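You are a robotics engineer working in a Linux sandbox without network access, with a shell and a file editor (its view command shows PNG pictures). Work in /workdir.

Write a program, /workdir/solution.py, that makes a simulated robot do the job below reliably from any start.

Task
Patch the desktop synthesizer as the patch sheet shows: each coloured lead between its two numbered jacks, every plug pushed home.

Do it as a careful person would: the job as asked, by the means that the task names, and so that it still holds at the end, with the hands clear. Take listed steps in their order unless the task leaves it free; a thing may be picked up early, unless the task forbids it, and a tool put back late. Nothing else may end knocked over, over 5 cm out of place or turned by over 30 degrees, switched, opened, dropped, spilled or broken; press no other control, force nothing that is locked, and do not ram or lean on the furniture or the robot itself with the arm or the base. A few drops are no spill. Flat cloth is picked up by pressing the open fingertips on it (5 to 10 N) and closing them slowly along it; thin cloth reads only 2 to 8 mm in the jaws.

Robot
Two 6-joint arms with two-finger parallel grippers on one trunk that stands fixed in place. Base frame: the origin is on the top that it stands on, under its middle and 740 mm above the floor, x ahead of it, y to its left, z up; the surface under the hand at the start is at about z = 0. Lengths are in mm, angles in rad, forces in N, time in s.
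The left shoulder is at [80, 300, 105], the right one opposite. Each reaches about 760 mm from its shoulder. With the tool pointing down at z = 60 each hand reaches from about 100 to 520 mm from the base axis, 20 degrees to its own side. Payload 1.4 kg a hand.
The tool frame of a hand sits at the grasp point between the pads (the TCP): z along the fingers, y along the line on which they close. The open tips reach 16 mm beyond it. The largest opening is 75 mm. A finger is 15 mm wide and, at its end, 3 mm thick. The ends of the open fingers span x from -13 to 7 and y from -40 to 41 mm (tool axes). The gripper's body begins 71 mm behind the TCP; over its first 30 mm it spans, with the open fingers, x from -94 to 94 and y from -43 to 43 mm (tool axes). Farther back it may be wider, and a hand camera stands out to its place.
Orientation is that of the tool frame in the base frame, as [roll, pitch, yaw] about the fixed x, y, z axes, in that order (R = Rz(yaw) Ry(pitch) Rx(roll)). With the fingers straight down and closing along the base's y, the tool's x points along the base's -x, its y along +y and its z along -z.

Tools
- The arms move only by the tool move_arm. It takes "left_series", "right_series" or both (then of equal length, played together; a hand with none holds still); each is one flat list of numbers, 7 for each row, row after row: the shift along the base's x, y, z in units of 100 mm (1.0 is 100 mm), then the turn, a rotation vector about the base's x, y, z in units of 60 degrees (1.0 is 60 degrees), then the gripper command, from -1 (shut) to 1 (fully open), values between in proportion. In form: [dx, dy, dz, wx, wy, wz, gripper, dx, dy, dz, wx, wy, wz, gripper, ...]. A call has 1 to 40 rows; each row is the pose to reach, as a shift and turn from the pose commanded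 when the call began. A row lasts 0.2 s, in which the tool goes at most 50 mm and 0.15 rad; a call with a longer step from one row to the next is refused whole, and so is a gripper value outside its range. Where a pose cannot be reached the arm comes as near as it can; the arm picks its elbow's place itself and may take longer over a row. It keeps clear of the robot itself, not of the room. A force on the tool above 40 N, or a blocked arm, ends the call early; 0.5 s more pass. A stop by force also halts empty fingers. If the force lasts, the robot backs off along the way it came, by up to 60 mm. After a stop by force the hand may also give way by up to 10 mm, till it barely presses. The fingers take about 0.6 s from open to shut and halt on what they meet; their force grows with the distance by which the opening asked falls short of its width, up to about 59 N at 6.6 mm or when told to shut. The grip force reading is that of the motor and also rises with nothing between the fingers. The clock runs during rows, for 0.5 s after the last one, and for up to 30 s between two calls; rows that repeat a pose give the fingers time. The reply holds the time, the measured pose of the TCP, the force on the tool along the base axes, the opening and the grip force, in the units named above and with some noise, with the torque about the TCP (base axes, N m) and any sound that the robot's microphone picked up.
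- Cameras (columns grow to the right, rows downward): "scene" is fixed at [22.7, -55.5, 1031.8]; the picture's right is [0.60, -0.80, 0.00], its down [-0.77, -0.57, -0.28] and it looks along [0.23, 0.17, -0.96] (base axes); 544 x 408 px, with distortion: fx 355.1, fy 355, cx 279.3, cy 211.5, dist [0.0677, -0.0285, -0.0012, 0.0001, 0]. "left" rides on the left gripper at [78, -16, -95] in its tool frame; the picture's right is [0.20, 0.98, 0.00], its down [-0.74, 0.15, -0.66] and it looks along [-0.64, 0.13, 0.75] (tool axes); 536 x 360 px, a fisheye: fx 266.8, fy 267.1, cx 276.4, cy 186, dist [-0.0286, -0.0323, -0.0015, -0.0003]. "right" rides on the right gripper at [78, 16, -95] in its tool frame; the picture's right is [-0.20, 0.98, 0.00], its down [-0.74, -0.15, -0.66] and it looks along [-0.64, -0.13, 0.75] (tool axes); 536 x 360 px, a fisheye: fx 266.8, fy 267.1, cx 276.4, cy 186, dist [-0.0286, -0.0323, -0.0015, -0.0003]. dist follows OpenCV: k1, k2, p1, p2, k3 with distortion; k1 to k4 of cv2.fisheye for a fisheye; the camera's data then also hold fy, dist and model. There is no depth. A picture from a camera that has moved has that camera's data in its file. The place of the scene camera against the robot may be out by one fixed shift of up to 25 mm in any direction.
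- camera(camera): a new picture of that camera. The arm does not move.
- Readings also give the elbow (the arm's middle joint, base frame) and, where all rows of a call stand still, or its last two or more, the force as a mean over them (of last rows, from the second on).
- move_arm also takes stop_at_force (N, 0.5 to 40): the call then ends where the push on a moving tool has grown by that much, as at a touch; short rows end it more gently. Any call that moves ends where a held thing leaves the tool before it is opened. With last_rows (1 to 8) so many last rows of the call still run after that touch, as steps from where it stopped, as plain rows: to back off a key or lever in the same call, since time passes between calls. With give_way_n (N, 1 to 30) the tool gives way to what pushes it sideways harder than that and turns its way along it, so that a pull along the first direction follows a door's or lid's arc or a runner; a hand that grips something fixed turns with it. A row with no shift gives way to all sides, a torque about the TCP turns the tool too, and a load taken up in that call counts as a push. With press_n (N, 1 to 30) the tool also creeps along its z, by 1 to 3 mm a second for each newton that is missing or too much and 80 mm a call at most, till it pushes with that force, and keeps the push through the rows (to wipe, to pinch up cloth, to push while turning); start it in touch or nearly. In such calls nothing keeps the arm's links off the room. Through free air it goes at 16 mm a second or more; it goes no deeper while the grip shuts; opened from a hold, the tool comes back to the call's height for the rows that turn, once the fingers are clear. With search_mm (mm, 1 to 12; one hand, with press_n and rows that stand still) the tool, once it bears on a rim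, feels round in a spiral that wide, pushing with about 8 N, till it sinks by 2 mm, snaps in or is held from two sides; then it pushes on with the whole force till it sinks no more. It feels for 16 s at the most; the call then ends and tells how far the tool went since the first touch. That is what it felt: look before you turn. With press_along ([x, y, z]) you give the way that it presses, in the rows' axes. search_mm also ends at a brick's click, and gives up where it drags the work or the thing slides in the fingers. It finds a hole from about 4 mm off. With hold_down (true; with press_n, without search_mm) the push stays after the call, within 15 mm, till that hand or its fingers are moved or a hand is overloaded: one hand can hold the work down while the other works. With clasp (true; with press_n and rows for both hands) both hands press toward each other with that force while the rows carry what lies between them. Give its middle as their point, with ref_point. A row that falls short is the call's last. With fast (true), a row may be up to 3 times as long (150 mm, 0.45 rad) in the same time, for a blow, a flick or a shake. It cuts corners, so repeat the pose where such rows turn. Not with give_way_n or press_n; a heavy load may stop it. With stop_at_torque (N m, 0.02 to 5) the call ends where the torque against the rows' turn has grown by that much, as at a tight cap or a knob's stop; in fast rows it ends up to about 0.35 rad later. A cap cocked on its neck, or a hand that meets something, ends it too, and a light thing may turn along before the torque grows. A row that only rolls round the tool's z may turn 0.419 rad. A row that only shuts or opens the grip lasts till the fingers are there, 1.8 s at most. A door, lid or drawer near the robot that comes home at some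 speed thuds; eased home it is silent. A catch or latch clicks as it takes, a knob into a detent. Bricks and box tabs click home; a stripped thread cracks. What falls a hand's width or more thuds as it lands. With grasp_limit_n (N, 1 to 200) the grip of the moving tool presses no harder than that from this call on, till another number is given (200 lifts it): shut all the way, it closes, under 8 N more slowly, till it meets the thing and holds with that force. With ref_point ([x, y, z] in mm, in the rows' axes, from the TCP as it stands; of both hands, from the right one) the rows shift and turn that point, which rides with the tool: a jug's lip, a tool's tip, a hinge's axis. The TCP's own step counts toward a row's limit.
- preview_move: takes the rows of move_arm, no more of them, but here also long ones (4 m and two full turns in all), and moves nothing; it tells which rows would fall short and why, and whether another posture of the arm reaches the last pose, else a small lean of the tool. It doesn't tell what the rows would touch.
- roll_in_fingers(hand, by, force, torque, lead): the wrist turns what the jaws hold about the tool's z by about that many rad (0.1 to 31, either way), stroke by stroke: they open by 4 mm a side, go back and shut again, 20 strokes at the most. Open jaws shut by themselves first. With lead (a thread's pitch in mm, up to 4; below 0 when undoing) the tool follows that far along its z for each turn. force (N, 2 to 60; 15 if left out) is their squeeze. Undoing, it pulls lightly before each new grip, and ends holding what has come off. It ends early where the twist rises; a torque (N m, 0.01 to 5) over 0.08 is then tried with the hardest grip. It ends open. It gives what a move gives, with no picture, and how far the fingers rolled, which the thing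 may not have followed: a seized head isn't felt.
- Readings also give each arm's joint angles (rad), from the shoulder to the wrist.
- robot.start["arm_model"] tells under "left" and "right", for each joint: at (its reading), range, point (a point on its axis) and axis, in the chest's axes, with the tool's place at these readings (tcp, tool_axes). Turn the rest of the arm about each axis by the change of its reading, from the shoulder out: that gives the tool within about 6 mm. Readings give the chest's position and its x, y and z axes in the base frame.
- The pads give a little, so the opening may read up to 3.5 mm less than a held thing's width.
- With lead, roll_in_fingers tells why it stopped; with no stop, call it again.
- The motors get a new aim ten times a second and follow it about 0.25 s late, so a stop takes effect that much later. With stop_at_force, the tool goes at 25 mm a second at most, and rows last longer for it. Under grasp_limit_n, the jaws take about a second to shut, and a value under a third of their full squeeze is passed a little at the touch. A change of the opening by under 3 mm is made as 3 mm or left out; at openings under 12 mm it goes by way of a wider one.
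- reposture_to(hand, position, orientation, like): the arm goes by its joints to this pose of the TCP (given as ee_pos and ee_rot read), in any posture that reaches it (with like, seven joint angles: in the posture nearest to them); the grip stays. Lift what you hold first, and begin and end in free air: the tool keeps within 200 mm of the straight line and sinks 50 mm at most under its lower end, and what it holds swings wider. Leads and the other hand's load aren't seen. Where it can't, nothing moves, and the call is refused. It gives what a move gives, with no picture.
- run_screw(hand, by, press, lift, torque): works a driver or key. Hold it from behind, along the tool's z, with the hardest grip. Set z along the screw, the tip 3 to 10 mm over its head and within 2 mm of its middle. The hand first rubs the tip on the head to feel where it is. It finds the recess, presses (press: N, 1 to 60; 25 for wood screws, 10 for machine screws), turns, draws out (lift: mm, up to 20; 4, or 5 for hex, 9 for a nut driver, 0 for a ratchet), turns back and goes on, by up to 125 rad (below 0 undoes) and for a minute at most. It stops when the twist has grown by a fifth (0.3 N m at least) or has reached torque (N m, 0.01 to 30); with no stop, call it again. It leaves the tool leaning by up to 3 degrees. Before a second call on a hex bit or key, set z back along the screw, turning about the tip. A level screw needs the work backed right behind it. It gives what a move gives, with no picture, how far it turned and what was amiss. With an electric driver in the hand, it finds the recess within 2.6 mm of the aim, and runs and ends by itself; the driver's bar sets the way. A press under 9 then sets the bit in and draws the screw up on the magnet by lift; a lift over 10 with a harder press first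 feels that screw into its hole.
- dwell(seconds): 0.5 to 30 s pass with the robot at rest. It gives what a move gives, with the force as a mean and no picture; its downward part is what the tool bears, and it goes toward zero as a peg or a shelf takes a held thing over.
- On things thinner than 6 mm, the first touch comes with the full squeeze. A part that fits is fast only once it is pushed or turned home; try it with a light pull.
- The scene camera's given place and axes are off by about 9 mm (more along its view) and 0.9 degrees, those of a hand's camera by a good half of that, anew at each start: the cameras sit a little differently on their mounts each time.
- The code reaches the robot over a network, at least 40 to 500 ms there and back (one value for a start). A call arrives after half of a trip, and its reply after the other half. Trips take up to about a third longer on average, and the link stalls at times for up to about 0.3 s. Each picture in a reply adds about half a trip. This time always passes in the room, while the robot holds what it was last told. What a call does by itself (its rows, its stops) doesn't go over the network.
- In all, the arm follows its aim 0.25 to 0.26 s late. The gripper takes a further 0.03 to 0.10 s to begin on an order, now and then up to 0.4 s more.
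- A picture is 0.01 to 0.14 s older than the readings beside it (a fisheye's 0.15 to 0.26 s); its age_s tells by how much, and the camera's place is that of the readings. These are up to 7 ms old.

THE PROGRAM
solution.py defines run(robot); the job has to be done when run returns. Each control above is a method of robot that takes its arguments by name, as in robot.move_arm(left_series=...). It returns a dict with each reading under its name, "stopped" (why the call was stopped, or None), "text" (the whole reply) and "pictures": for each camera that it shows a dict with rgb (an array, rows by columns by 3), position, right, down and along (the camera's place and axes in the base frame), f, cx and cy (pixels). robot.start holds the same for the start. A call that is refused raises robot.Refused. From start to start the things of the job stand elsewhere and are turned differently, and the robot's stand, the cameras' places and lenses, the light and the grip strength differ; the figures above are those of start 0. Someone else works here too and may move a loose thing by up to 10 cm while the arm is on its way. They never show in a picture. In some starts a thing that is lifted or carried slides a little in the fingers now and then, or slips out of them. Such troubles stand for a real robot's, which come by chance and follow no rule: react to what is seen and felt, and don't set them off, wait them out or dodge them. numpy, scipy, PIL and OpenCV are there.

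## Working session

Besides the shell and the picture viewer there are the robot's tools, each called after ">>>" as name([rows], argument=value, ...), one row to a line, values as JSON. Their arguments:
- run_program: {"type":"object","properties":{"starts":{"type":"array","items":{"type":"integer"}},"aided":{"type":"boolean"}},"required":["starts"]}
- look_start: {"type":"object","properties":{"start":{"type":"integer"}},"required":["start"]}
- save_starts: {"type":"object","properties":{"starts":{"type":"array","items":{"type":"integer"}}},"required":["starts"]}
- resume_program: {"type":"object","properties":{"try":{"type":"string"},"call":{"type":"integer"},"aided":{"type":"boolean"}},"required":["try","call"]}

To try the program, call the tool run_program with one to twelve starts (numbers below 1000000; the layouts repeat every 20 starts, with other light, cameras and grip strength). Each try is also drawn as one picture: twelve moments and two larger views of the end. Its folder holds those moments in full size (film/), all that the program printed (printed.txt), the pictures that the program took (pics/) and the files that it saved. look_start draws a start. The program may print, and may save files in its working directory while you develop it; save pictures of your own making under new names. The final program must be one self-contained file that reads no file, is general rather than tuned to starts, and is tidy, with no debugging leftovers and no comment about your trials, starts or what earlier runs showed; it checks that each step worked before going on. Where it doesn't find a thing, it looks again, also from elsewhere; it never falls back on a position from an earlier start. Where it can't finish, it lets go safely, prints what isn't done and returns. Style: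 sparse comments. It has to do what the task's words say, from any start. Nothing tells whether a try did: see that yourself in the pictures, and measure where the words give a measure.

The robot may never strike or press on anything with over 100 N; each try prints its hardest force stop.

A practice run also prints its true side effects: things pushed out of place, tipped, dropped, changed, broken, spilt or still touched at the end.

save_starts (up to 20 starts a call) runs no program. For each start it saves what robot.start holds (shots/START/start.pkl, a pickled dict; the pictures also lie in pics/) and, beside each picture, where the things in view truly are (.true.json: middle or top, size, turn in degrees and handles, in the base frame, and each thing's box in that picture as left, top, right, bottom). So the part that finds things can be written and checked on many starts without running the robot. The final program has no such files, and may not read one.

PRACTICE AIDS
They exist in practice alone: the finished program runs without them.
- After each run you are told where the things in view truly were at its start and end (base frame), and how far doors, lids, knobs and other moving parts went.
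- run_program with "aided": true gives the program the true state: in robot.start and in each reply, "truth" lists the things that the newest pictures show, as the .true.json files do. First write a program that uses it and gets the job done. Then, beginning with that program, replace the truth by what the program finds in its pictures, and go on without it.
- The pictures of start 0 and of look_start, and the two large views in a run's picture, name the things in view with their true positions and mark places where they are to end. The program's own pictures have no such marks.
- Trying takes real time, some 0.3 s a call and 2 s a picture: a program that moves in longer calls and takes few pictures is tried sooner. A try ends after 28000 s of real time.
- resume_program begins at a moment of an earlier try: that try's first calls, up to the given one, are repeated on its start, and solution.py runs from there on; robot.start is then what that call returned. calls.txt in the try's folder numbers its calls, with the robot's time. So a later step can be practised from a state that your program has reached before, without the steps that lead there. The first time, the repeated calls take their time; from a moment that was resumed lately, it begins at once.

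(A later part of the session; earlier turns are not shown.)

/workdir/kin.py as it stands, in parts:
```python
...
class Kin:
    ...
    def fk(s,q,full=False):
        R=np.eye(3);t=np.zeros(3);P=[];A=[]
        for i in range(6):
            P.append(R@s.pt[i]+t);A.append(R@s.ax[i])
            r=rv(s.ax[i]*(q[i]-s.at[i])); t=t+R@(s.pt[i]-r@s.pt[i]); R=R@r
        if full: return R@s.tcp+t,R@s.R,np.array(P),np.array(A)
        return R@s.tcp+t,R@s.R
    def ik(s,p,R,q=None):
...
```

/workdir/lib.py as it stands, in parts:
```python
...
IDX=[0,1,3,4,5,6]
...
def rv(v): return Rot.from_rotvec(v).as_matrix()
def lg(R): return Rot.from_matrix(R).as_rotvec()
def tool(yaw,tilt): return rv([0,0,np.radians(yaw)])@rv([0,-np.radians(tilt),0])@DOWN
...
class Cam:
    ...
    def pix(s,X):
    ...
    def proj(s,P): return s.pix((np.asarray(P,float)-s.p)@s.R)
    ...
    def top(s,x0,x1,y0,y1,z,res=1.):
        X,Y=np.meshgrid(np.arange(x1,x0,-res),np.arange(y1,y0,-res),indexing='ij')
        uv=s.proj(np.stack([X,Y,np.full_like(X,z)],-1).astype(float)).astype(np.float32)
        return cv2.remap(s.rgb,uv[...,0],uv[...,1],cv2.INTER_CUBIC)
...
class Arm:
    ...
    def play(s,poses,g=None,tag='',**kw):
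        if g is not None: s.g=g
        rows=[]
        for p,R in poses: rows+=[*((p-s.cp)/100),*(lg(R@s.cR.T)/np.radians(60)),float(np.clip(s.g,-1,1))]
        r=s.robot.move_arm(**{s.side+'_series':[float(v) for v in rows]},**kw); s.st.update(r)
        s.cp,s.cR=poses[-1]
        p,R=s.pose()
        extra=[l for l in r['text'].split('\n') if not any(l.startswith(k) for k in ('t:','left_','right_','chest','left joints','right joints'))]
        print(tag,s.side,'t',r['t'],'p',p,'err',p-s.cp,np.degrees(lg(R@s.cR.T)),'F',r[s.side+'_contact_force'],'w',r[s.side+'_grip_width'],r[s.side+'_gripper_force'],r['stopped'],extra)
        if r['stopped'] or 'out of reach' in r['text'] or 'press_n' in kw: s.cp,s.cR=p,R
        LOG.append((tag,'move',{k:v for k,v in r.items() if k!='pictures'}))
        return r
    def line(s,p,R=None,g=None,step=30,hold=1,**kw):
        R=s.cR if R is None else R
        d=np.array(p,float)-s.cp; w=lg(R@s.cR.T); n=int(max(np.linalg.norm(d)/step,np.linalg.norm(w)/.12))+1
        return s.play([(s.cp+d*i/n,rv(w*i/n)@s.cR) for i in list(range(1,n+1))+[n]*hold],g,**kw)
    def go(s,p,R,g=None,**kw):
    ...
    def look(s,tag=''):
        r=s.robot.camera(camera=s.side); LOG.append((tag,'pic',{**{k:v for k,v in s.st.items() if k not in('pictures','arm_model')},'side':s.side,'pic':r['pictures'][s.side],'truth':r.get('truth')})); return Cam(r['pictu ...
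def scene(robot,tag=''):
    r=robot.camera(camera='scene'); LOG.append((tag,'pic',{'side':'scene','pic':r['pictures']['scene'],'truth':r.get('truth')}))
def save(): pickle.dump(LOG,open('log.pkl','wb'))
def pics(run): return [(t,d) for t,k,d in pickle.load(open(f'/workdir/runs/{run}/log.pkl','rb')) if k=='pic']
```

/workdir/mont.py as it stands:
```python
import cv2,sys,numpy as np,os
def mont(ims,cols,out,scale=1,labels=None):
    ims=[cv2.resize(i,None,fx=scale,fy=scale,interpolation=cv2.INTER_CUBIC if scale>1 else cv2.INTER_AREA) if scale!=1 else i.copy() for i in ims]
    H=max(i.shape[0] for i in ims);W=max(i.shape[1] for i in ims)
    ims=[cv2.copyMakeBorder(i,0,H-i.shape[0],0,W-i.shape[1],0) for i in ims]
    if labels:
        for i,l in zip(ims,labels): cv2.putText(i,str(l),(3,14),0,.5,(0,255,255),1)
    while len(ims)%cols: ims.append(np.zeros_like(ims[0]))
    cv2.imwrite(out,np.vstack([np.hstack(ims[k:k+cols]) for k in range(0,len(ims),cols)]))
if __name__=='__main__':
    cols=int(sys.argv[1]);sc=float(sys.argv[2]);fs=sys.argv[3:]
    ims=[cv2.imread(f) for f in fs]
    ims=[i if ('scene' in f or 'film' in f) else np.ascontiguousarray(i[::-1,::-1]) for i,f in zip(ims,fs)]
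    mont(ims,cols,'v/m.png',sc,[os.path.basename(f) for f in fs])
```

>>> run_program(starts=[0], aided=true)

```text
start 0: the program ran to its end; ended at 78 s after 77 calls; force stops 0; side effects: none; picture: runs/003_start0/film.png
truly, at the start (base frame, mm): red patch lead middle [424.0, 465.0, 11.0]; red patch plug middle [260.0, 475.0, 15.0], turned 90.0 degrees; red patch plug middle [335.0, 449.0, 15.0], turned 90.0 degrees; yellow patch lead middle [424.0, 407.0, 11.0]; yellow patch plug middle [260.0, 417.0, 15.0], turned 90.0 degrees; yellow patch plug middle [335.0, 391.0, 15.0], turned 90.0 degrees; green patch lead middle [424.0, 349.0, 11.0]; green patch plug middle [260.0, 359.0, 15.0], turned 90.0 degrees; green patch plug middle [335.0, 333.0, 15.0], turned 90.0 degrees; blue patch lead middle [424.0, 291.0, 11.0]; blue patch plug middle [260.0, 301.0, 15.0], turned 90.0 degrees; blue patch plug middle [335.0, 275.0, 15.0], turned 90.0 degrees; orange patch lead middle [424.0, -195.0, 11.0]; orange patch plug middle [260.0, -185.0, 15.0], turned 90.0 degrees; orange patch plug middle [335.0, -211.0, 15.0], turned 90.0 degrees; purple patch lead middle [424.0, -265.0, 11.0]
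truly, at the end (base frame, mm): red patch lead middle [424.0, 465.0, 11.0]; red patch plug middle [260.0, 475.0, 15.0], turned 90.0 degrees; red patch plug middle [335.0, 449.0, 15.0], turned 90.0 degrees; yellow patch lead middle [424.0, 407.0, 11.0]; yellow patch plug middle [260.0, 417.0, 15.0], turned 90.0 degrees; yellow patch plug middle [335.0, 391.0, 15.0], turned 90.0 degrees; green patch lead middle [424.0, 349.0, 11.0]; green patch plug middle [260.0, 359.0, 15.0], turned 90.0 degrees; green patch plug middle [335.0, 333.0, 15.0], turned 90.0 degrees; blue patch lead middle [424.0, 291.0, 11.0]; blue patch plug middle [260.0, 301.0, 15.0], turned 90.0 degrees; blue patch plug middle [335.0, 275.0, 15.0], turned 90.0 degrees; orange patch lead middle [424.0, -195.0, 11.0]; orange patch plug middle [260.0, -185.0, 15.0], turned 90.0 degrees; purple patch lead middle [424.0, -265.0, 11.0]; purple patch plug middle [335.0, -281.0, 15.0], turned 90.0 degrees
.0 None []
s2 1 left t 46.0 p [329.1 101.7 108.4] err [-0.9  1.7 -2.6] [ 0.15  0.34 -0.41] F [-2.1, 2.2, -2.1] w 15.0 0.1 None []
s2 1 left t 46.8 p [329.5 101.8 110. ] err [-0.5  1.8 -2. ] [ 0.09  0.3  -0.45] F [-1.9, 1.9, -2.9] w 15.0 0.1 None []
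s2 1 left t 47.6 p [329.3 101.5 110.4] err [-0.7  1.5 -2.6] [ 0.09  0.3  -0.45] F [-0.7, 1.4, -2.5] w 15.0 0.0 None []
s2 1 left t 48.4 p [329.3 101.2 111.3] err [-0.7  1.2 -2.7] [ 0.09  0.3  -0.45] F [-1.5, 2.5, -1.7] w 15.0 0.1 None []
s2 2 left t 49.2 p [329.2 101.2 112.8] err [-0.8  1.2 -3.2] [ 0.17  0.39 -0.47] F [0.1, 1.3, -1.5] w 15.0 0.0 None []
s2 2 left t 50.0 p [329.  101.5 114.2] err [-1.   1.5 -3.8] [ 0.27  0.54 -0.43] F [-0.5, 0.7, -2.2] w 15.0 0.0 None []
s2 -1 left t 50.9 p [329.  101.5 114.2] err [-1.   1.5 -2.8] [ 0.23  0.43 -0.43] F [0.5, 1.5, -1.6] w 15.0 0.0 None []
s2 -1 left t 51.7 p [329.  101.4 114.2] err [-1.   1.4 -1.8] [ 0.23  0.43 -0.43] F [-0.1, 0.6, -0.3] w 15.0 0.2 None []
s2 -1 left t 52.5 p [328.9 101.4 114.2] err [-1.1  1.4 -0.8] [ 0.23  0.43 -0.43] F [0.7, 0.7, -0.2] w 15.0 0.0 None []
s2 -1 left t 53.3 p [329.2 101.1 114.3] err [-0.8  1.1  0.3] [ 0.23  0.43 -0.43] F [0.1, 0.9, 0.4] w 15.0 0.0 None []
s2 -2 left t 54.1 p [330.  100.5 114.9] err [0.  0.5 2.9] [ 0.01  0.21 -0.5 ] F [0.5, 1.4, -1.3] w 15.0 0.1 None []
s2 -2 left t 54.9 p [330.9  99.7 115.3] err [ 0.9 -0.3  5.3] [-0.17 -0.04 -0.46] F [0.4, 0.7, 2.0] w 15.0 0.2 None []
show left t 57.3 p [298.8 123.3 109.9] err [-1.2  3.3 -0.1] [ 0.32 -0.69 -0.66] F [-4.4, 2.0, -1.3] w 15.0 0.0 None []
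see right t 61.0 p [304.7 -81.9 127.7] err [ 4.7 -1.9 -2.3] [-0.82  0.36 -0.75] F [3.8, 0.7, 1.6] w 74.9 0.1 None []
show left t 63.4 p [301.1 119.6 110.6] err [ 1.1 -0.4  0.6] [ 0.36  0.88 -0.2 ] F [3.3, -1.4, 2.1] w 15.0 0.1 None []
 right t 67.2 p [ 327.7 -247.4  129.7] err [-2.3  2.6 -0.3] [0.32 0.09 0.55] F [-2.9, -0.1, -2.2] w 74.9 0.0 None []
p0 left t 69.6 p [279.  299.9 109.8] err [-1.  -1.1 -0.2] [ 0.32 -0.23 -0.21] F [-3.8, -1.2, -1.6] w 33.9 0.0 None []
p1 left t 71.2 p [279.2 300.9  80.8] err [-0.8  -0.1   0.81] [ 0.09 -0.29 -0.24] F [-3.4, -0.3, -0.8] w 33.9 0.0 None []
p2 left t 72.7 p [264.7 301.3  61.2] err [-0.29  0.3   1.19] [ 0.07 -0.51 -0.37] F [-3.0, -1.0, -0.2] w 33.9 0.0 None []
p3 left t 74.1 p [264.  301.8  45.6] err [-1.   0.8  0.6] [ 0.02 -0.81 -0.23] F [-4.1, -0.6, 0.6] w 33.9 0.0 None []
see right t 77.9 p [302.5  55.9 135.4] err [ 2.5 -4.1  5.4] [ 0.29 -0.41 -0.66] F [0.2, -0.7, 1.3] w 74.9 0.0 None []
```

```bash
cd /workdir; head -38 runs/003_start0/printed.txt | cut -c1-150; python3 -c "
from lib import *
from mont import mont
P=pics('003_start0')
S=[(t,d) for t,d in P if t[:3]=='see' or t in('p1','p2','p3')]
mont([np.ascontiguousarray(d['pic']['rgb'][::-1,::-1,::-1]) for t,d in S],3,'v/m.png',1.2,[t for t,d in S])
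S=[(t,d) for t,d in P if t[0]=='c']
mont([Cam(d['pic']).top(220,440,-150,250,45)[:,:,::-1] for t,d in S],4,'v/m2.png',1,[t for t,d in S])
"
```

```text
c0 left t 1.6 p [332.2 199.3 150.7] err [ 2.21 -0.7   0.72] [-0.34  0.85 -0.09] F [3.0, -0.6, 2.9] w 15.0 0.2 None []
c1 left t 3.2 p [326.3 102.6 149.8] err [-3.7  2.6 -0.2] [-0.5  -0.27 -0.27] F [-2.7, 3.0, -2.2] w 15.0 0.0 None []
c2 left t 4.6 p [306.3  51.3 151.5] err [-3.7  1.3  1.5] [-0.36  0.11  0.34] F [-4.0, 4.2, -3.4] w 15.0 0.0 None []
c3 left t 6.6 p [299.9  48.5 138.3] err [-0.1 -1.5 -1.7] [ 0.32  0.9  -0.53] F [3.8, -3.0, 2.9] w 15.0 0.0 None []
c4 left t 8.1 p [301.2  49.1 108.8] err [ 1.2 -0.9 -1.2] [ 0.53  0.89 -0.31] F [2.2, -2.7, 1.5] w 15.0 0.1 None []
c5 left t 9.7 p [319.2 147.8 110.5] err [-0.8  -2.2   0.49] [-0.23  0.71 -0.32] F [2.4, -3.2, 1.4] w 15.0 0.1 None []
c6 left t 11.3 p [317.8  53.  109.3] err [-2.2  3.  -0.7] [-0.27  0.42 -0.17] F [-0.3, 5.4, -1.2] w 15.0 0.0 None []
c7 left t 12.9 p [320.1 -28.4 109.8] err [ 0.1  1.6 -0.2] [-0.35  0.42 -0.14] F [-0.6, 4.2, -1.6] w 15.0 0.0 None []
c8 left t 15.5 p [319.9  48.  109. ] err [-0.08 -2.02 -0.98] [0.51 0.01 0.17] F [1.8, -3.0, 1.8] w 15.0 0.1 None []
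c9 left t 18.9 p [318.6  51.3 109.9] err [-1.4  1.3 -0.1] [-0.07  0.5  -0.24] F [-1.5, 3.9, -2.3] w 15.0 0.0 None []
c10 left t 22.9 p [329.2  99.4 109.3] err [-0.8 -0.6 -0.7] [0.84 0.11 0.21] F [1.9, -2.3, 1.5] w 15.0 0.1 None []
c11 left t 25.5 p [330.6 100.3 109.5] err [ 0.6  0.3 -0.5] [ 0.31  0.64 -0.54] F [4.5, -1.4, 1.7] w 15.0 0.0 None []
s0 1 left t 26.4 p [330.8 100.1 109.5] err [-0.2  0.1 -0.5] [ 0.31  0.64 -0.54] F [0.2, 0.4, 0.3] w 15.0 0.0 None []
s0 1 left t 27.2 p [331.1 100.4 109.6] err [-0.9  0.4 -0.4] [ 0.27  0.54 -0.43] F [0.8, 0.0, 1.4] w 15.0 0.1 None []
s0 1 left t 28.1 p [331.9 100.8 109.6] err [-1.1  0.8 -0.4] [ 0.23  0.43 -0.37] F [-0.7, -0.2, -0.3] w 15.0 0.2 None []
s0 1 left t 28.9 p [331.9 100.8 109.7] err [-2.1  0.8 -0.3] [ 0.23  0.43 -0.37] F [-0.9, 0.0, 0.6] w 15.0 0.0 None []
s0 2 left t 29.7 p [333.6 100.3 110.2] err [-2.4  0.3  0.2] [ 0.05  0.31 -0.27] F [-1.4, 1.2, -0.5] w 15.0 0.1 None []
s0 2 left t 30.5 p [334.  101.1 108.3] err [-4.   1.1 -1.7] [ 0.27  0.54 -0.14] F [-2.7, 0.4, -0.9] w 15.0 0.1 None []
s0 -1 left t 31.3 p [333.8 100.8 108.4] err [-3.2  0.8 -1.6] [ 0.27  0.54 -0.25] F [-1.3, 1.8, -0.1] w 15.0 0.1 None []
s0 -1 left t 32.1 p [333.7 100.8 108.5] err [-2.3  0.8 -1.5] [ 0.27  0.54 -0.25] F [-0.6, 1.4, -0.7] w 15.0 0.1 None []
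s0 -1 left t 32.9 p [333.8 100.8 108.5] err [-1.2  0.8 -1.5] [ 0.23  0.43 -0.25] F [-1.4, 0.6, 0.2] w 15.0 0.0 None []
s0 -1 left t 33.8 p [333.3 100.  108.5] err [-0.7 -0.  -1.5] [ 0.23  0.43 -0.31] F [-0.6, 0.5, -0.7] w 15.0 0.0 None []
s0 -2 left t 34.6 p [332.9  99.7 108.6] err [ 0.9 -0.3 -1.4] [ 0.23  0.43 -0.31] F [3.0, -1.8, -0.1] w 15.0 0.1 None []
s0 -2 left t 35.4 p [332.5  98.8 109.2] err [ 2.5 -1.2 -0.8] [ 0.12  0.41 -0.4 ] F [2.0, -0.3, 0.5] w 15.0 0.1 None []
s1 1 left t 36.2 p [332.4  98.8 109.8] err [ 2.4 -2.2 -0.2] [ 0.09  0.3  -0.45] F [2.8, -0.9, -0.2] w 15.0 0.1 None []
s1 1 left t 37.0 p [332.5  99.1 110. ] err [ 2.5 -2.9  0. ] [ 0.09  0.3  -0.33] F [2.0, -1.4, 0.3] w 15.0 0.0 None []
s1 1 left t 37.8 p [332.  100.7 110. ] err [ 2.  -2.3  0. ] [ 0.13  0.28 -0.18] F [3.3, -3.3, 1.1] w 15.0 0.1 None []
s1 1 left t 38.6 p [331.5 101.3 110.8] err [ 1.5 -2.7  0.8] [-0.03  0.1  -0.15] F [3.3, -2.3, 2.0] w 15.0 0.0 None []
s1 2 left t 39.5 p [331.3 102.5 111.7] err [ 1.3 -3.5  1.7] [-0.17 -0.04 -0.18] F [2.0, -4.5, 2.2] w 15.0 0.0 None []
s1 2 left t 40.3 p [331.  105.6 109.8] err [ 1.  -2.4 -0.2] [0.09 0.05 0.09] F [1.7, -3.6, 1.0] w 15.0 0.0 None []
s1 -1 left t 41.1 p [330.6 105.2 109.8] err [ 0.6 -1.8 -0.2] [ 0.09  0.05 -0.02] F [3.1, -2.4, 0.5] w 15.0 0.1 None []
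s1 -1 left t 41.9 p [330.6 105.1 109.8] err [ 0.6 -0.9 -0.2] [ 0.09  0.05 -0.02] F [1.5, -2.3, -0.3] w 15.0 0.0 None []
s1 -1 left t 42.7 p [330.4 104.4 109.8] err [ 0.4 -0.6 -0.2] [ 0.09  0.05 -0.14] F [0.3, 0.4, -0.8] w 15.0 0.0 None []
s1 -1 left t 43.5 p [330.2 104.2 109.9] err [ 0.2  0.2 -0.1] [ 0.09  0.05 -0.25] F [-0.2, 0.8, -1.4] w 15.0 0.1 None []
s1 -2 left t 44.4 p [330.1 103.8 109.7] err [ 0.1  1.8 -0.3] [ 0.09  0.05 -0.25] F [-1.7, 2.9, 0.4] w 15.0 0.0 None []
s1 -2 left t 45.2 p [329.1 102.6 109.7] err [-0.9  2.6 -0.3] [ 0.05  0.07 -0.35] F [-0.3, 1.7, -1.1] w 15.0 0.0 None []
s2 1 left t 46.0 p [329.1 101.7 108.4] err [-0.9  1.7 -2.6] [ 0.15  0.34 -0.41] F [-2.1, 2.2, -2.1] w 15.0 0.1 None []
s2 1 left t 46.8 p [329.5 101.8 110. ] err [-0.5  1.8 -2. ] [ 0.09  0.3  -0.45] F [-1.9, 1.9, -2.9] w 15.0 0.1 None []
```

View /workdir/v/m.png

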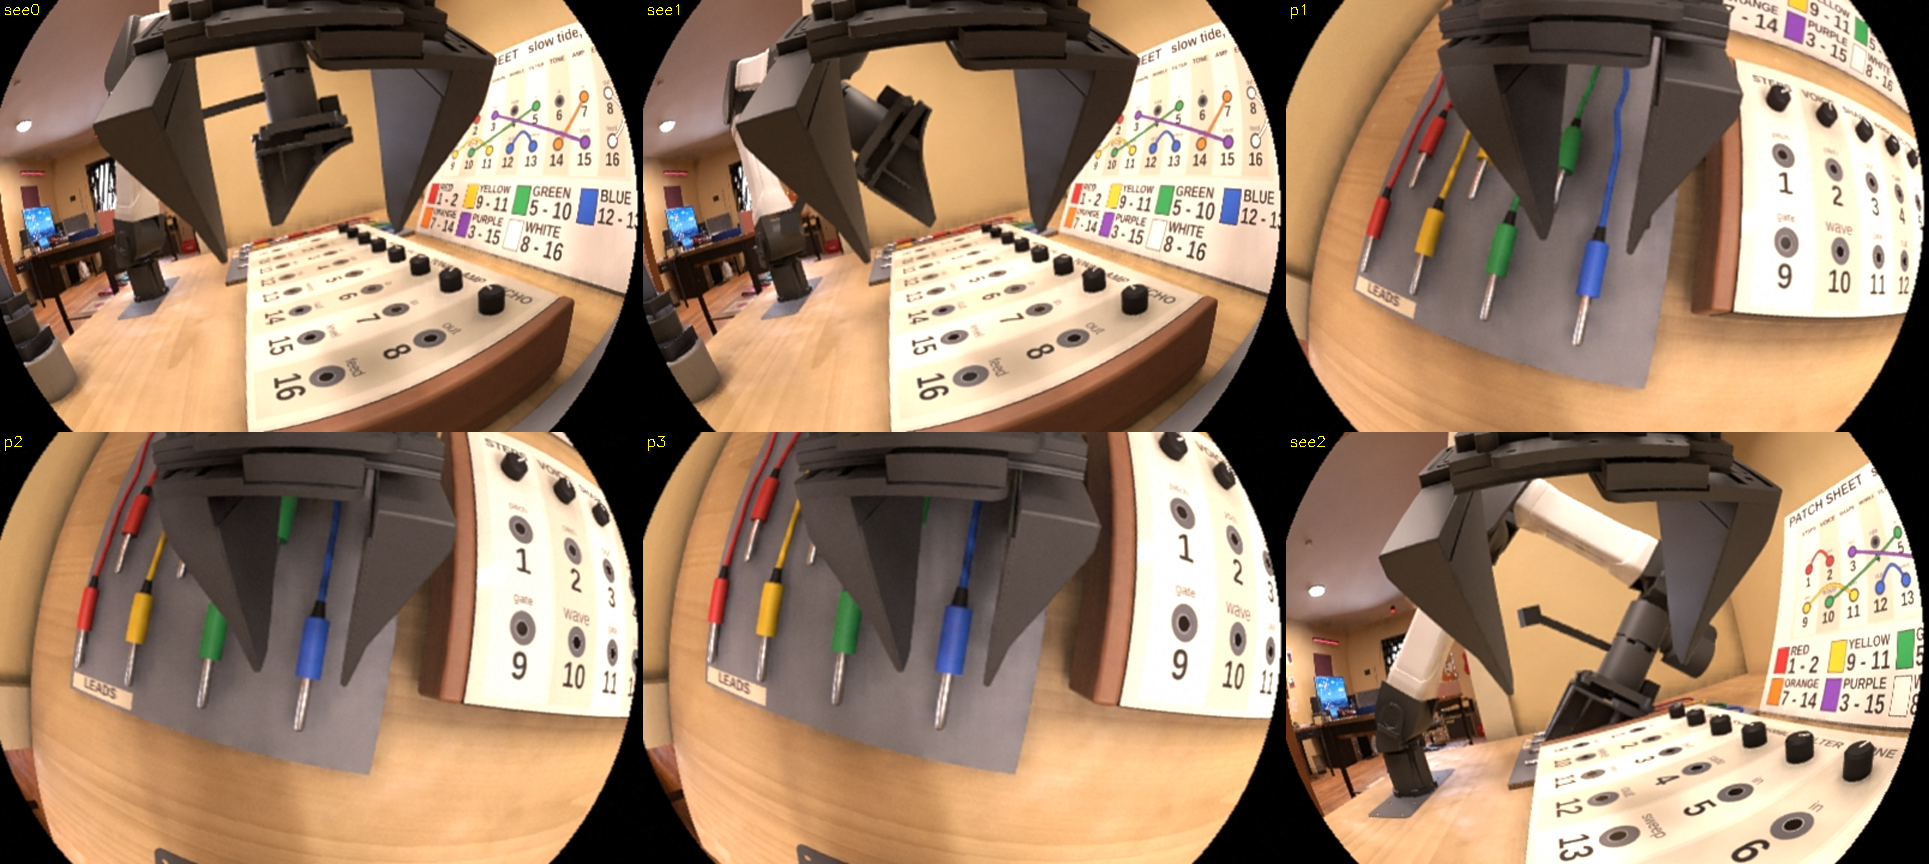

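View /workdir/v/m2.png

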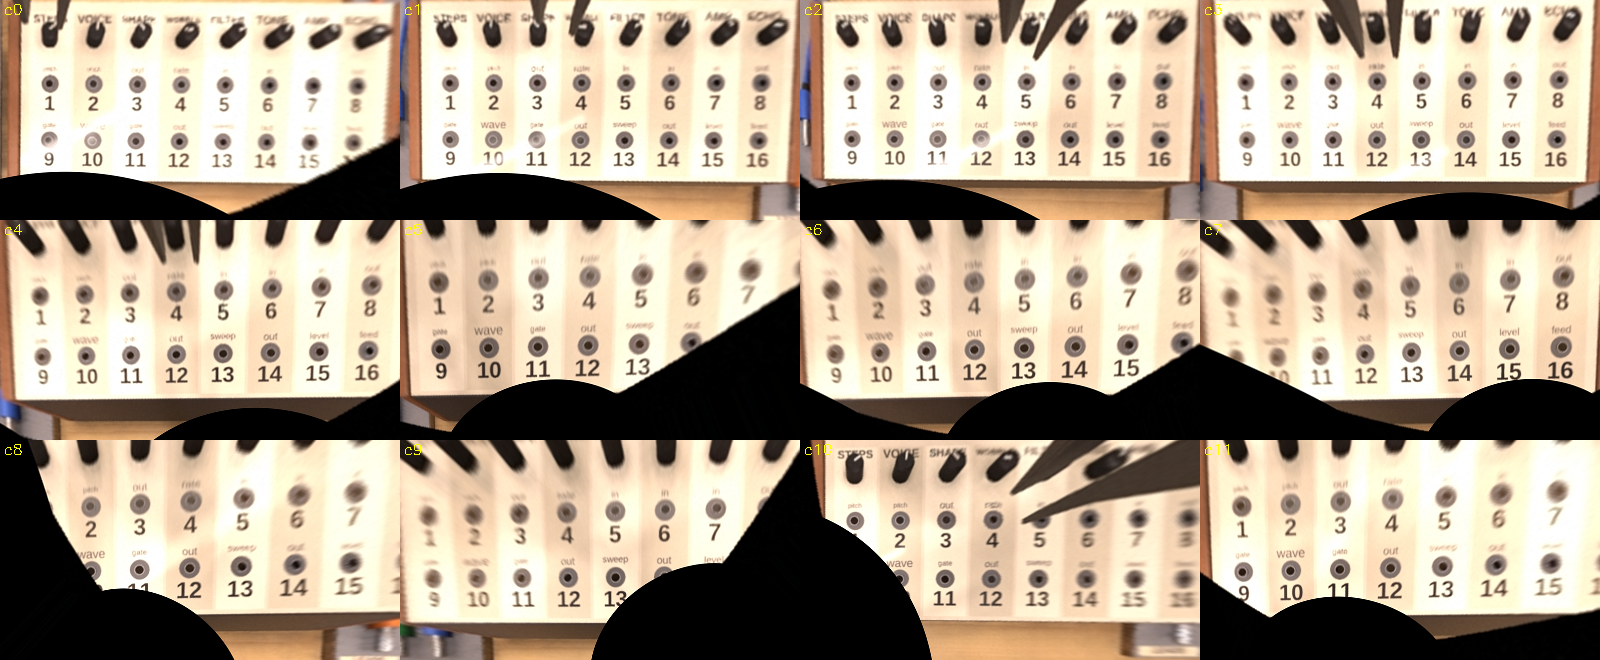

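```bash
cd /workdir; cat > m1.py <<'EOF'
from lib import *
from mont import mont
from scipy.optimize import least_squares
from scipy import ndimage as ni
S=[(t,d) for t,d in pics('003_start0') if t[0]=='c' or t in('see0','see2','after','p0','p1','p2','p3')]
def templ(res):
    r=np.hypot(*np.meshgrid(*[np.arange(-12,12.01,res)]*2))
    t=np.where(r<3.2,.15,np.where(r<8,.45,1.)); return cv2.GaussianBlur(t.astype(np.float32),(0,0),1/res*.7)
obs=[];ims=[]
G=np.array([[x,y] for x in (0,-52) for y in 40*(3.5-np.arange(8))],float)
for t,d in S:
    c=Cam(d['pic']); res=.5
    im=c.top(220,440,-150,250,58,res); g=im.mean(2).astype(np.float32)
    T=templ(res); m=cv2.matchTemplate(g,T,cv2.TM_CCOEFF_NORMED); h=T.shape[0]//2
    pk=np.argwhere((m==ni.maximum_filter(m,21))&(m>.8))
    xy=np.c_[440-(pk[:,0]+h)*res,250-(pk[:,1]+h)*res]
    D=np.linalg.norm(xy[:,None]-(G+[345,50]),axis=2); ok=D.min(1)<15
    for p in pk[ok]: cv2.circle(im,(int(p[1]+h),int(p[0]+h)),16,(255,0,0),1)
    ims.append(im[:,:,::-1])
    if ok.sum()>=6: obs.append((t,d,c,D.argmin(1)[ok],c.proj(np.c_[xy[ok],np.full(ok.sum(),58)])))
mont(ims,4,'v/m.png',.5,[t for t,d in S])
def res(x):
    P=np.c_[G[:,0]/52*x[0],G[:,1],np.zeros(16)]; out=[]
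    for i,(t,d,c,j,uv) in enumerate(obs):
        v=x[1+6*i:7+6*i]
        out.append((c.pix((P[j]+[345,50,58]-c.p-v[:3])@(rv(v[3:])@c.R))-uv).ravel())
    return np.concatenate(out)
r=least_squares(res,np.r_[52,np.zeros(6*len(obs))],loss='soft_l1')
print(r.x[0],np.std(r.fun))
for i,(t,d,c,j,uv) in enumerate(obs): print(t,len(j),c.p,r.x[1+6*i:4+6*i],np.degrees(r.x[4+6*i:7+6*i]))
EOF
python3 m1.py
```

```text
51.01166362770458 2.2506512413695345
c0 16 [238.7 201.7 233.6] [  3.21 -12.23   0.33] [0.18 1.72 0.59]
c1 16 [232.7 122.  230.8] [ 3.41 -7.55  0.03] [0.93 1.68 0.57]
c2 16 [217.3  85.8 232.6] [ 3.65 -5.57 -0.66] [1.38 1.46 0.75]
c3 16 [200.4  34.9 212.8] [ 8.18 -3.72 -0.8 ] [1.16 1.94 0.57]
c4 15 [186.7  34.6 155.1] [ 7.93 -2.06  0.15] [1.47 1.91 0.57]
c5 11 [196.8 133.8 125.6] [ 4.49 -7.68  1.47] [ 0.99  2.02 -0.  ]
c6 14 [195.4  38.9 123.6] [ 6.72 -0.9   0.37] [1.43 1.74 0.28]
c7 14 [197.7 -42.4 124.4] [ 7.87  3.07 -0.63] [1.7  1.65 0.41]
c8 8 [221.6 124.4 123.2] [ 0.19 -5.51  1.23] [1.71 1.44 0.29]
c9 12 [214.1 -12.7 124.4] [8.8  1.12 0.49] [1.19 1.81 0.83]
c10 12 [275.6 198.6 165.3] [-2.92 -8.36  1.71] [1.24 1.42 0.42]
c11 12 [210.6 129.5 124.5] [ 3.76 -5.92  0.63] [1.35 1.75 0.22]
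after 13 [210.5 128.8 128.5] [ 3.51 -5.65  1.38] [1.32 1.82 0.14]
see0 11 [ 286.3 -203.5  143.3] [-8.29 -3.25 -1.13] [ 0.05  0.15 -1.04]
p0 31 [200.5 285.4 205.5] [-29.72  11.15  -6.87] [ 1.71 -9.85 -0.35]
p1 38 [237.5 286.3 197.7] [ 31.4   67.54 -39.02] [-8.52  0.03 -7.79]
p3 29 [263.2 286.9 169.9] [64.01 -6.91 36.14] [  6.55   4.27 -13.12]
```

```bash
cd /workdir; cat > m2.py <<'EOF'
from lib import *
from mont import mont
from scipy.optimize import least_squares
from scipy import ndimage as ni
S=[(t,d) for t,d in pics('003_start0') if t[0]=='c' or t in('after','p0','p1','p2','p3')]
def templ(res):
    r=np.hypot(*np.meshgrid(*[np.arange(-12,12.01,res)]*2))
    t=np.where(r<3.2,.15,np.where(r<8,.45,1.)); return cv2.GaussianBlur(t.astype(np.float32),(0,0),1/res*.7)
obs=[]
G=np.array([[x,y] for x in (0,-52) for y in 40*(3.5-np.arange(8))],float)
for t,d in S:
    c=Cam(d['pic']); res=.5
    im=c.top(220,440,-150,250,58,res); g=im.mean(2).astype(np.float32)
    T=templ(res); m=cv2.matchTemplate(g,T,cv2.TM_CCOEFF_NORMED); h=T.shape[0]//2
    pk=np.argwhere((m==ni.maximum_filter(m,21))&(m>.85)&(ni.minimum_filter(g,41)[h:-h,h:-h]>8))
    xy=np.c_[440-(pk[:,0]+h)*res,250-(pk[:,1]+h)*res]
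    D=np.linalg.norm(xy[:,None]-(G+[345,55]),axis=2); ok=D.min(1)<15
    obs.append((t,d,c,D.argmin(1)[ok],c.proj(np.c_[xy[ok],np.full(ok.sum(),58)])))
k=Kin(pickle.load(open('shots/0/start.pkl','rb')),'left')
t,d,c,_,_=obs[0]
def tp(d): return np.array(d['left_ee_pos']),Rot.from_euler('xyz',d['left_ee_rot']).as_matrix()
for t,d,c,_,_ in obs:
    p,R=tp(d); p1,R1=k.fk(np.array(d['left_joint angles'])[IDX]); print(t,R.T@(c.p-p),np.degrees(lg(R.T@c.R)),p1-p,np.degrees(lg(R1@R.T)))
def res(x):
    P=np.c_[G[:,0]/52*x[0],G[:,1]/40*x[1],np.zeros(16)]+x[2:5]; out=[]
    for i,(t,d,c,j,uv) in enumerate(obs):
        q=np.array(d['left_joint angles'])[IDX]
        p0,R0=k.fk(q); p1,R1=k.fk(q+x[5:11])
        cR=R1@rv(x[14:17])@R0.T@c.R; cp=p1+R1@(R0.T@(c.p-p0)+x[11:14])
        out.append((c.pix((P[j]-cp)@cR)-uv).ravel())
    out+= [x[5:11]/.05,x[11:14]/5,x[14:17]/.01]
    return np.concatenate(out)
r=least_squares(res,np.r_[52,40,345,55,58,np.zeros(12)],loss='soft_l1',x_scale='jac')
print(r.x[:5],np.degrees(r.x[5:11]),r.x[11:14],np.degrees(r.x[14:]),np.std(r.fun),np.median(abs(r.fun)))
EOF
python3 m2.py; python3 - <<'EOF'
import sys; sys.path.insert(0,'/workdir')
from lib import *
from mont import mont
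s=pickle.load(open('/workdir/shots/4/start.pkl','rb')); c=Cam(s['pictures']['scene'])
a=c.top(180,560,-380,600,15,.6);b=c.top(180,560,-380,600,56,.6)
for im in (a,b):
  for y in range(-350,600,50): cv2.line(im,(int((600-y)/.6),0),(int((600-y)/.6),15),(0,255,255)); cv2.putText(im,str(y),(int((600-y)/.6),28),0,.4,(0,255,255))
  for x in range(200,560,50): cv2.line(im,(0,int((560-x)/.6)),(15,int((560-x)/.6)),(0,255,255)); cv2.putText(im,str(x),(18,int((560-x)/.6)),0,.4,(0,255,255))
for x,y in [(260,351),(335,325),(260,-135),(335,-161),(260,467),(260,-275)]: cv2.circle(a,(int((600-y)/.6),int((560-x)/.6)),3,(255,0,255),-1)
cv2.imwrite('/workdir/v/m.png',np.vstack([a,b])[:,:,::-1])
EOF
```

```text
c0 [ 78.01 -14.71 -96.53] [-34.28 -27.9   74.72] [-0.26 -0.04  0.16] [-0.02  0.1   0.03]
c1 [ 78.32 -14.75 -96.68] [-34.28 -27.91  74.77] [0.2  0.36 0.47] [0.02 0.03 0.05]
c2 [ 78.77 -14.6  -96.29] [-34.36 -27.98  74.73] [ 0.19 -0.36 -0.06] [-0.1  -0.05  0.02]
c3 [ 78.22 -14.11 -96.53] [-34.37 -27.93  74.77] [ 0.2   0.37 -0.24] [ 0.09 -0.    0.08]
c4 [ 77.38 -14.69 -96.23] [-34.32 -28.02  74.73] [ 0.19 -0.31  0.05] [-0.03 -0.06 -0.04]
c5 [ 77.06 -14.73 -96.18] [-34.39 -27.97  74.73] [0.15 0.2  0.09] [ 0.06 -0.03  0.09]
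c6 [ 77.17 -14.54 -96.02] [-34.27 -28.    74.74] [-0.   -0.5  -0.04] [-0.1   0.01 -0.06]
c7 [ 76.98 -14.39 -96.22] [-34.26 -27.98  74.78] [0.1  0.12 0.53] [-0.02  0.01 -0.06]
c8 [ 77.89 -15.05 -96.99] [-34.29 -27.92  74.74] [-0.13 -0.05  0.14] [ 0.03  0.01 -0.05]
c9 [ 76.58 -14.32 -95.69] [-34.29 -27.91  74.79] [-0.21  0.16  0.19] [ 0.08  0.07 -0.04]
c10 [ 78.86 -15.85 -96.85] [-34.34 -28.    74.7 ] [-0.01 -0.18  0.16] [-0.08  0.01 -0.02]
c11 [ 77.29 -14.74 -96.37] [-34.4  -27.94  74.72] [ 0.22 -0.41  0.24] [-0.06 -0.02  0.07]
after [ 77.5  -14.86 -96.39] [-34.31 -27.98  74.7 ] [-0.35 -0.03  0.01] [-0.02  0.04 -0.05]
p0 [ 78.06 -14.24 -96.09] [-34.31 -27.98  74.73] [0.22 0.32 0.08] [-0.02 -0.09  0.03]
p1 [ 78.63 -14.6  -96.03] [-34.44 -27.91  74.77] [-0.22 -0.22  0.12] [0.03 0.08 0.01]
p2 [ 79.13 -14.41 -95.74] [-34.34 -27.97  74.68] [-0.15  0.21  0.41] [0.01 0.02 0.08]
p3 [ 79.12 -14.85 -95.88] [-34.3  -27.97  74.7 ] [-0.13 -0.42  0.44] [-0.07 -0.03  0.06]
[ 52.98  42.   339.34  50.92  49.45] [-0.38  0.62  0.58  1.1  -1.04  0.38] [-0.2  -5.19 -2.14] [-0.39  0.24  0.13] 0.781477165878934 0.38617744016640676
```

View /workdir/v/m.png

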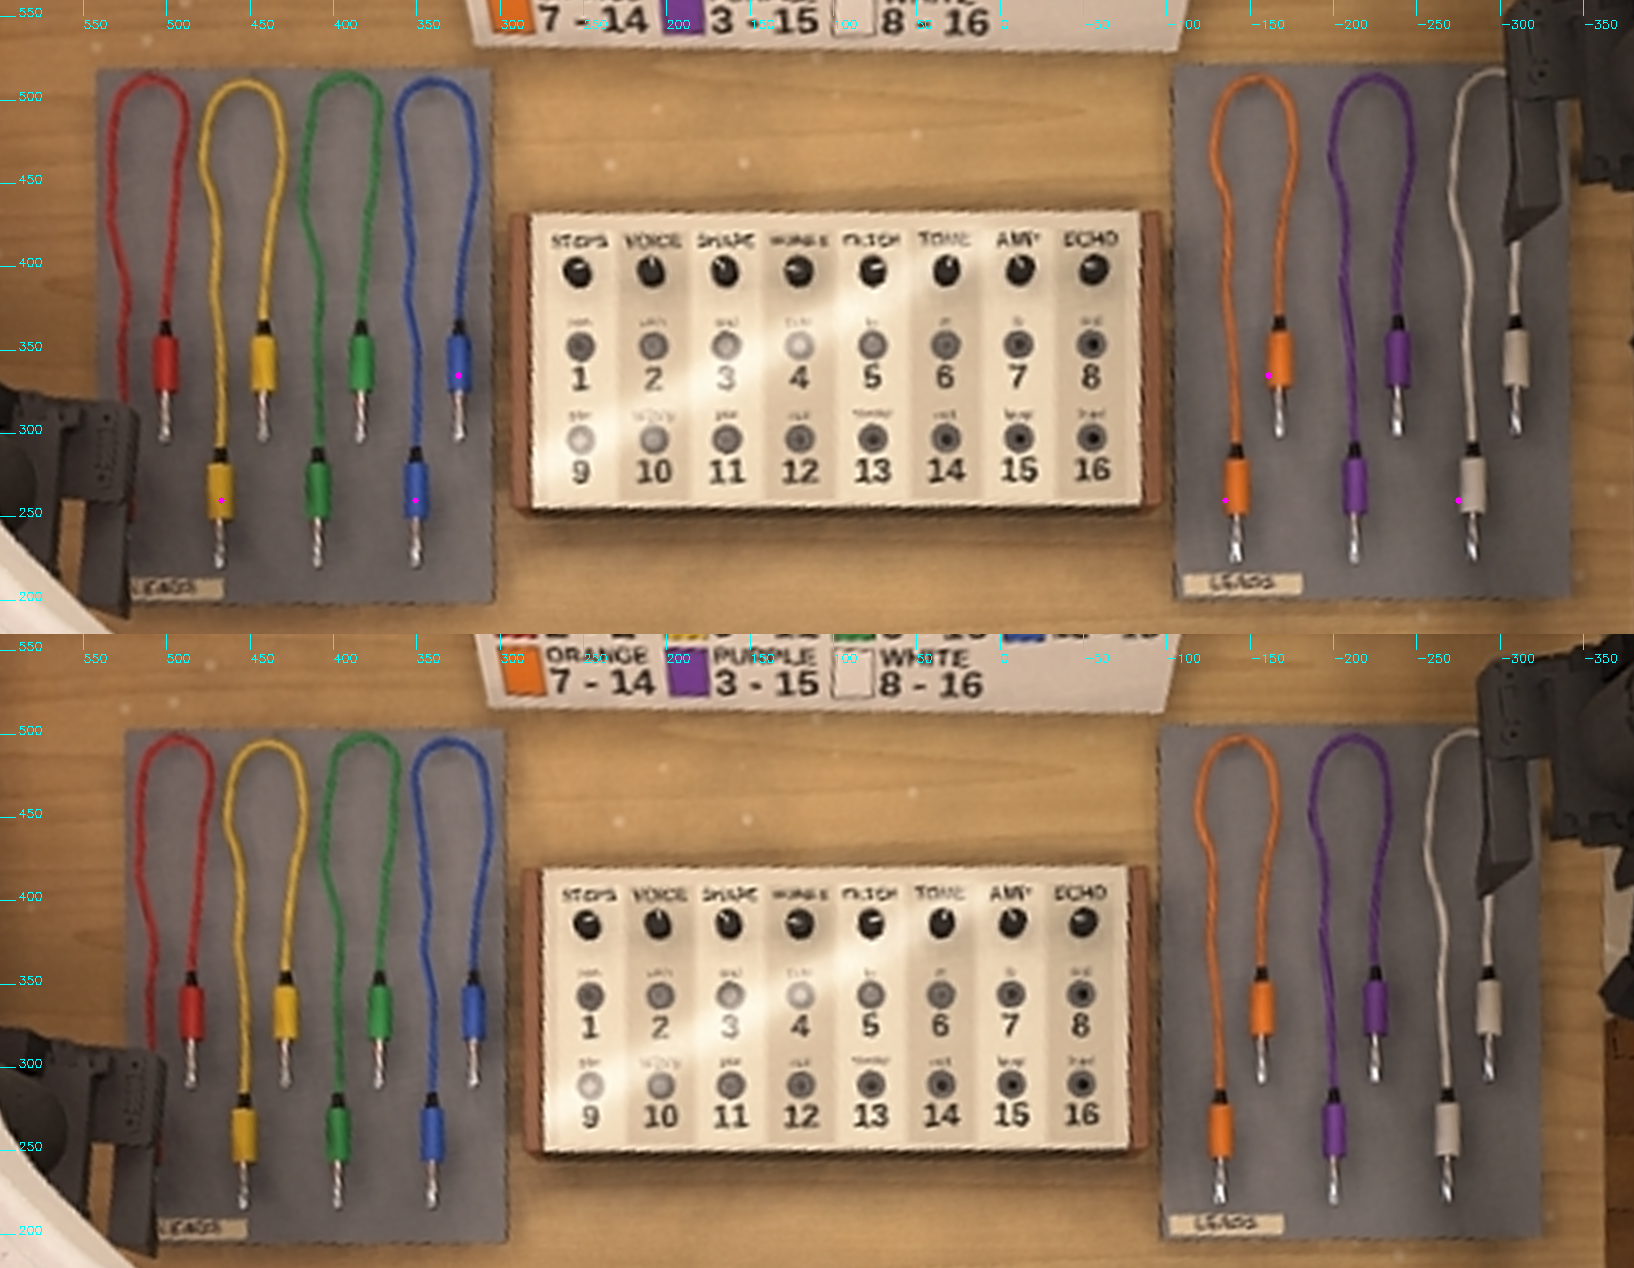

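```bash
cd /workdir; cat > solution.py <<'EOF'
import sys; sys.path.insert(0,'/workdir')
from lib import *
def run(robot):
    st=dict(robot.start); L=Arm(robot,'left',st); R=Arm(robot,'right',st)
    off=np.radians([-0.38,0.62,0.58,1.1,-1.04,0.38])
    def rd(p,Rr):
        q,e=L.k.ik(np.array(p,float),Rr,L.q()); 
        if e>1: print('unreach',e)
        return L.k.fk(q-off)
    try:
        R.go([300,-100,130],tool(90,45),1,tag='see')
        T=tool(0,-42); G=np.array([273,301,15.]); P=G-9*T[:,2]
        L.go(*rd(P+[0,0,25],T),-.15,tag='pre'); L.look('pre')
        L.line(*rd(P+[0,0,2],T),step=10,tag='near'); L.look('near')
        L.line(*rd(P+[0,0,-15],T),step=3,hold=0,stop_at_force=5,tag='touch'); L.look('touch')
        L.line(L.cp+[0,0,1],tag='up')
        L.line(L.cp,g=-1,hold=4,tag='grip'); L.look('grip')
        L.line(L.cp+[0,0,50],tag='lift'); L.look('lift')
        T2=tool(0,48); J=np.array([339.3-53,50.9+21,49.5])
        L.go(*rd([290,280,150],tool(0,5)),tag='mid'); L.look('mid');R.look('mid')
        L.go(*rd(J+[0,0,49+40]-9*T2[:,2],T2),tag='over'); L.look('over'); R.look('over')
        L.line(*rd(J+[0,0,49+8]-9*T2[:,2],T2),tag='hover'); L.look('hover'); R.look('hover'); scene(robot,'hover')
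    finally: save()
EOF
cat > show.py <<'EOF'
from lib import *
from mont import mont
import sys
run=sys.argv[1]; cols=int(sys.argv[2]); sc=float(sys.argv[3])
P=pics(run); idx=list(range(len(P)))
if len(sys.argv)>4: 
    idx=[]
    for a in sys.argv[4:]:
        idx+=list(range(len(P)))[slice(*[int(v) if v else None for v in a.split(':')])] if ':' in a else [int(a)]
mont([np.ascontiguousarray(P[i][1]['pic']['rgb'][:,:,::-1] if P[i][1]['side']=='scene' else P[i][1]['pic']['rgb'][::-1,::-1,::-1]) for i in idx],cols,'v/m.png',sc,[f"{i} {P[i][0]} {P[i][1]['side'][0]}" for i in idx])
EOF
```

```text
(no output)
```

>>> run_program(starts=[0])

```text
start 0: the program ran to its end; ended at 20 s after 22 calls; force stops 0; side effects: none; picture: runs/004_start0/film.png
truly, at the start (base frame, mm): red patch lead middle [424.0, 465.0, 11.0]; red patch plug middle [260.0, 475.0, 15.0], turned 90.0 degrees; red patch plug middle [335.0, 449.0, 15.0], turned 90.0 degrees; yellow patch lead middle [424.0, 407.0, 11.0]; yellow patch plug middle [260.0, 417.0, 15.0], turned 90.0 degrees; yellow patch plug middle [335.0, 391.0, 15.0], turned 90.0 degrees; green patch lead middle [424.0, 349.0, 11.0]; green patch plug middle [260.0, 359.0, 15.0], turned 90.0 degrees; green patch plug middle [335.0, 333.0, 15.0], turned 90.0 degrees; blue patch lead middle [424.0, 291.0, 11.0]; blue patch plug middle [260.0, 301.0, 15.0], turned 90.0 degrees; blue patch plug middle [335.0, 275.0, 15.0], turned 90.0 degrees; orange patch lead middle [424.0, -195.0, 11.0]; orange patch plug middle [260.0, -185.0, 15.0], turned 90.0 degrees; orange patch plug middle [335.0, -211.0, 15.0], turned 90.0 degrees; purple patch lead middle [424.0, -265.0, 11.0]
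truly, at the end (base frame, mm): red patch lead middle [424.0, 465.0, 11.0]; red patch plug middle [260.0, 475.0, 15.0], turned 90.0 degrees; red patch plug middle [335.0, 449.0, 15.0], turned 90.0 degrees; yellow patch lead middle [424.0, 407.0, 11.0]; yellow patch plug middle [260.0, 417.0, 15.0], turned 90.0 degrees; yellow patch plug middle [335.0, 391.0, 15.0], turned 90.0 degrees; green patch lead middle [424.0, 349.0, 11.0]; green patch plug middle [260.0, 359.0, 15.0], turned 90.0 degrees; green patch plug middle [334.0, 332.0, 15.0], turned 90.0 degrees; blue patch lead middle [422.0, 293.0, 11.0]; blue patch plug middle [258.0, 301.0, 15.0], turned 90.0 degrees; blue patch plug middle [332.0, 288.0, 15.0], turned 86.0 degrees; orange patch lead middle [424.0, -195.0, 11.0]; orange patch plug middle [260.0, -185.0, 15.0], turned 90.0 degrees; orange patch plug middle [335.0, -211.0, 15.0], turned 90.0 degrees; purple patch lead middle [424.0, -265.0, 11.0]
see right t 3.6 p [ 303.4 -101.5  129.7] err [ 3.4 -1.5 -0.3] [-0.59  0.44 -0.9 ] F [3.6, -0.7, 1.3] w 74.9 0.1 None []
unreach 19.54748867210899
pre left t 5.5 p [300.8 300.1  36.4] err [ 5.09 -2.69  1.78] [-0.26 -1.83  0.11] F [0.3, -0.1, 0.5] w 31.8 0.1 None []
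near left t 6.9 p [290.9 300.6  29.1] err [ 5.18 -2.23  6.57] [-0.27 -2.23  0.16] F [2.3, -0.8, 5.7] w 31.8 0.1 None []
touch left t 8.6 p [290.8 300.8  30.5] err [ 4.79 -2.03 25.04] [-0.35 -2.    0.12] F [1.3, -0.2, 0.9] w 31.8 0.1 stopped in row 5 (left hand): the force on the tool changed by as much as was asked; the commanded pose now lies on the row's line, as far along as the tool got ["stopped in row 5 (left hand): the force on the tool changed by as much as was asked; the commanded pose now lies on the row's line, as far along as the tool got"]
up left t 9.8 p [290.8 300.4  30.6] err [ 0.  -0.4 -0.9] [0. 0. 0.] F [0.5, 0.3, 1.0] w 31.8 0.1 None []
grip left t 11.8 p [289.1 301.3  33.2] err [-1.7  0.5  1.7] [ 0.15  0.63 -0.22] F [0.7, 0.4, 0.7] w 0.0 44.7 None []
lift left t 12.9 p [289.2 300.7  33.9] err [ -1.6  -0.1 -47.6] [ 0.15  0.63 -0.34] F [-1.0, 0.3, -0.4] w 0.0 45.4 None ['left hand out of reach, approached as far as the arm can: row 1 (row 1: joint 4 at its end (1 is at the shoulder); short by 16.0 mm and 0.0 rad)']
mid left t 15.3 p [297.8 282.7 159. ] err [1.34 1.46 4.68] [-0.42 -0.3  -0.2 ] F [3.4, 0.3, 1.7] w 0.0 44.7 None []
over left t 18.0 p [283.2  66.9 156.9] err [ 0.4  -0.78  2.92] [-0.12 -0.19 -0.37] F [0.9, -2.2, 2.1] w 0.0 45.1 None []
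hover left t 19.6 p [283.1  66.7 128.3] err [-0.02 -0.38  6.37] [-0.74 -0.5  -0.2 ] F [1.0, -3.2, 3.5] w 0.0 45.2 None []
```

```bash
cd /workdir; python3 show.py $(ls runs | tail -1) 3 1.1
```

```text
(no output)
```

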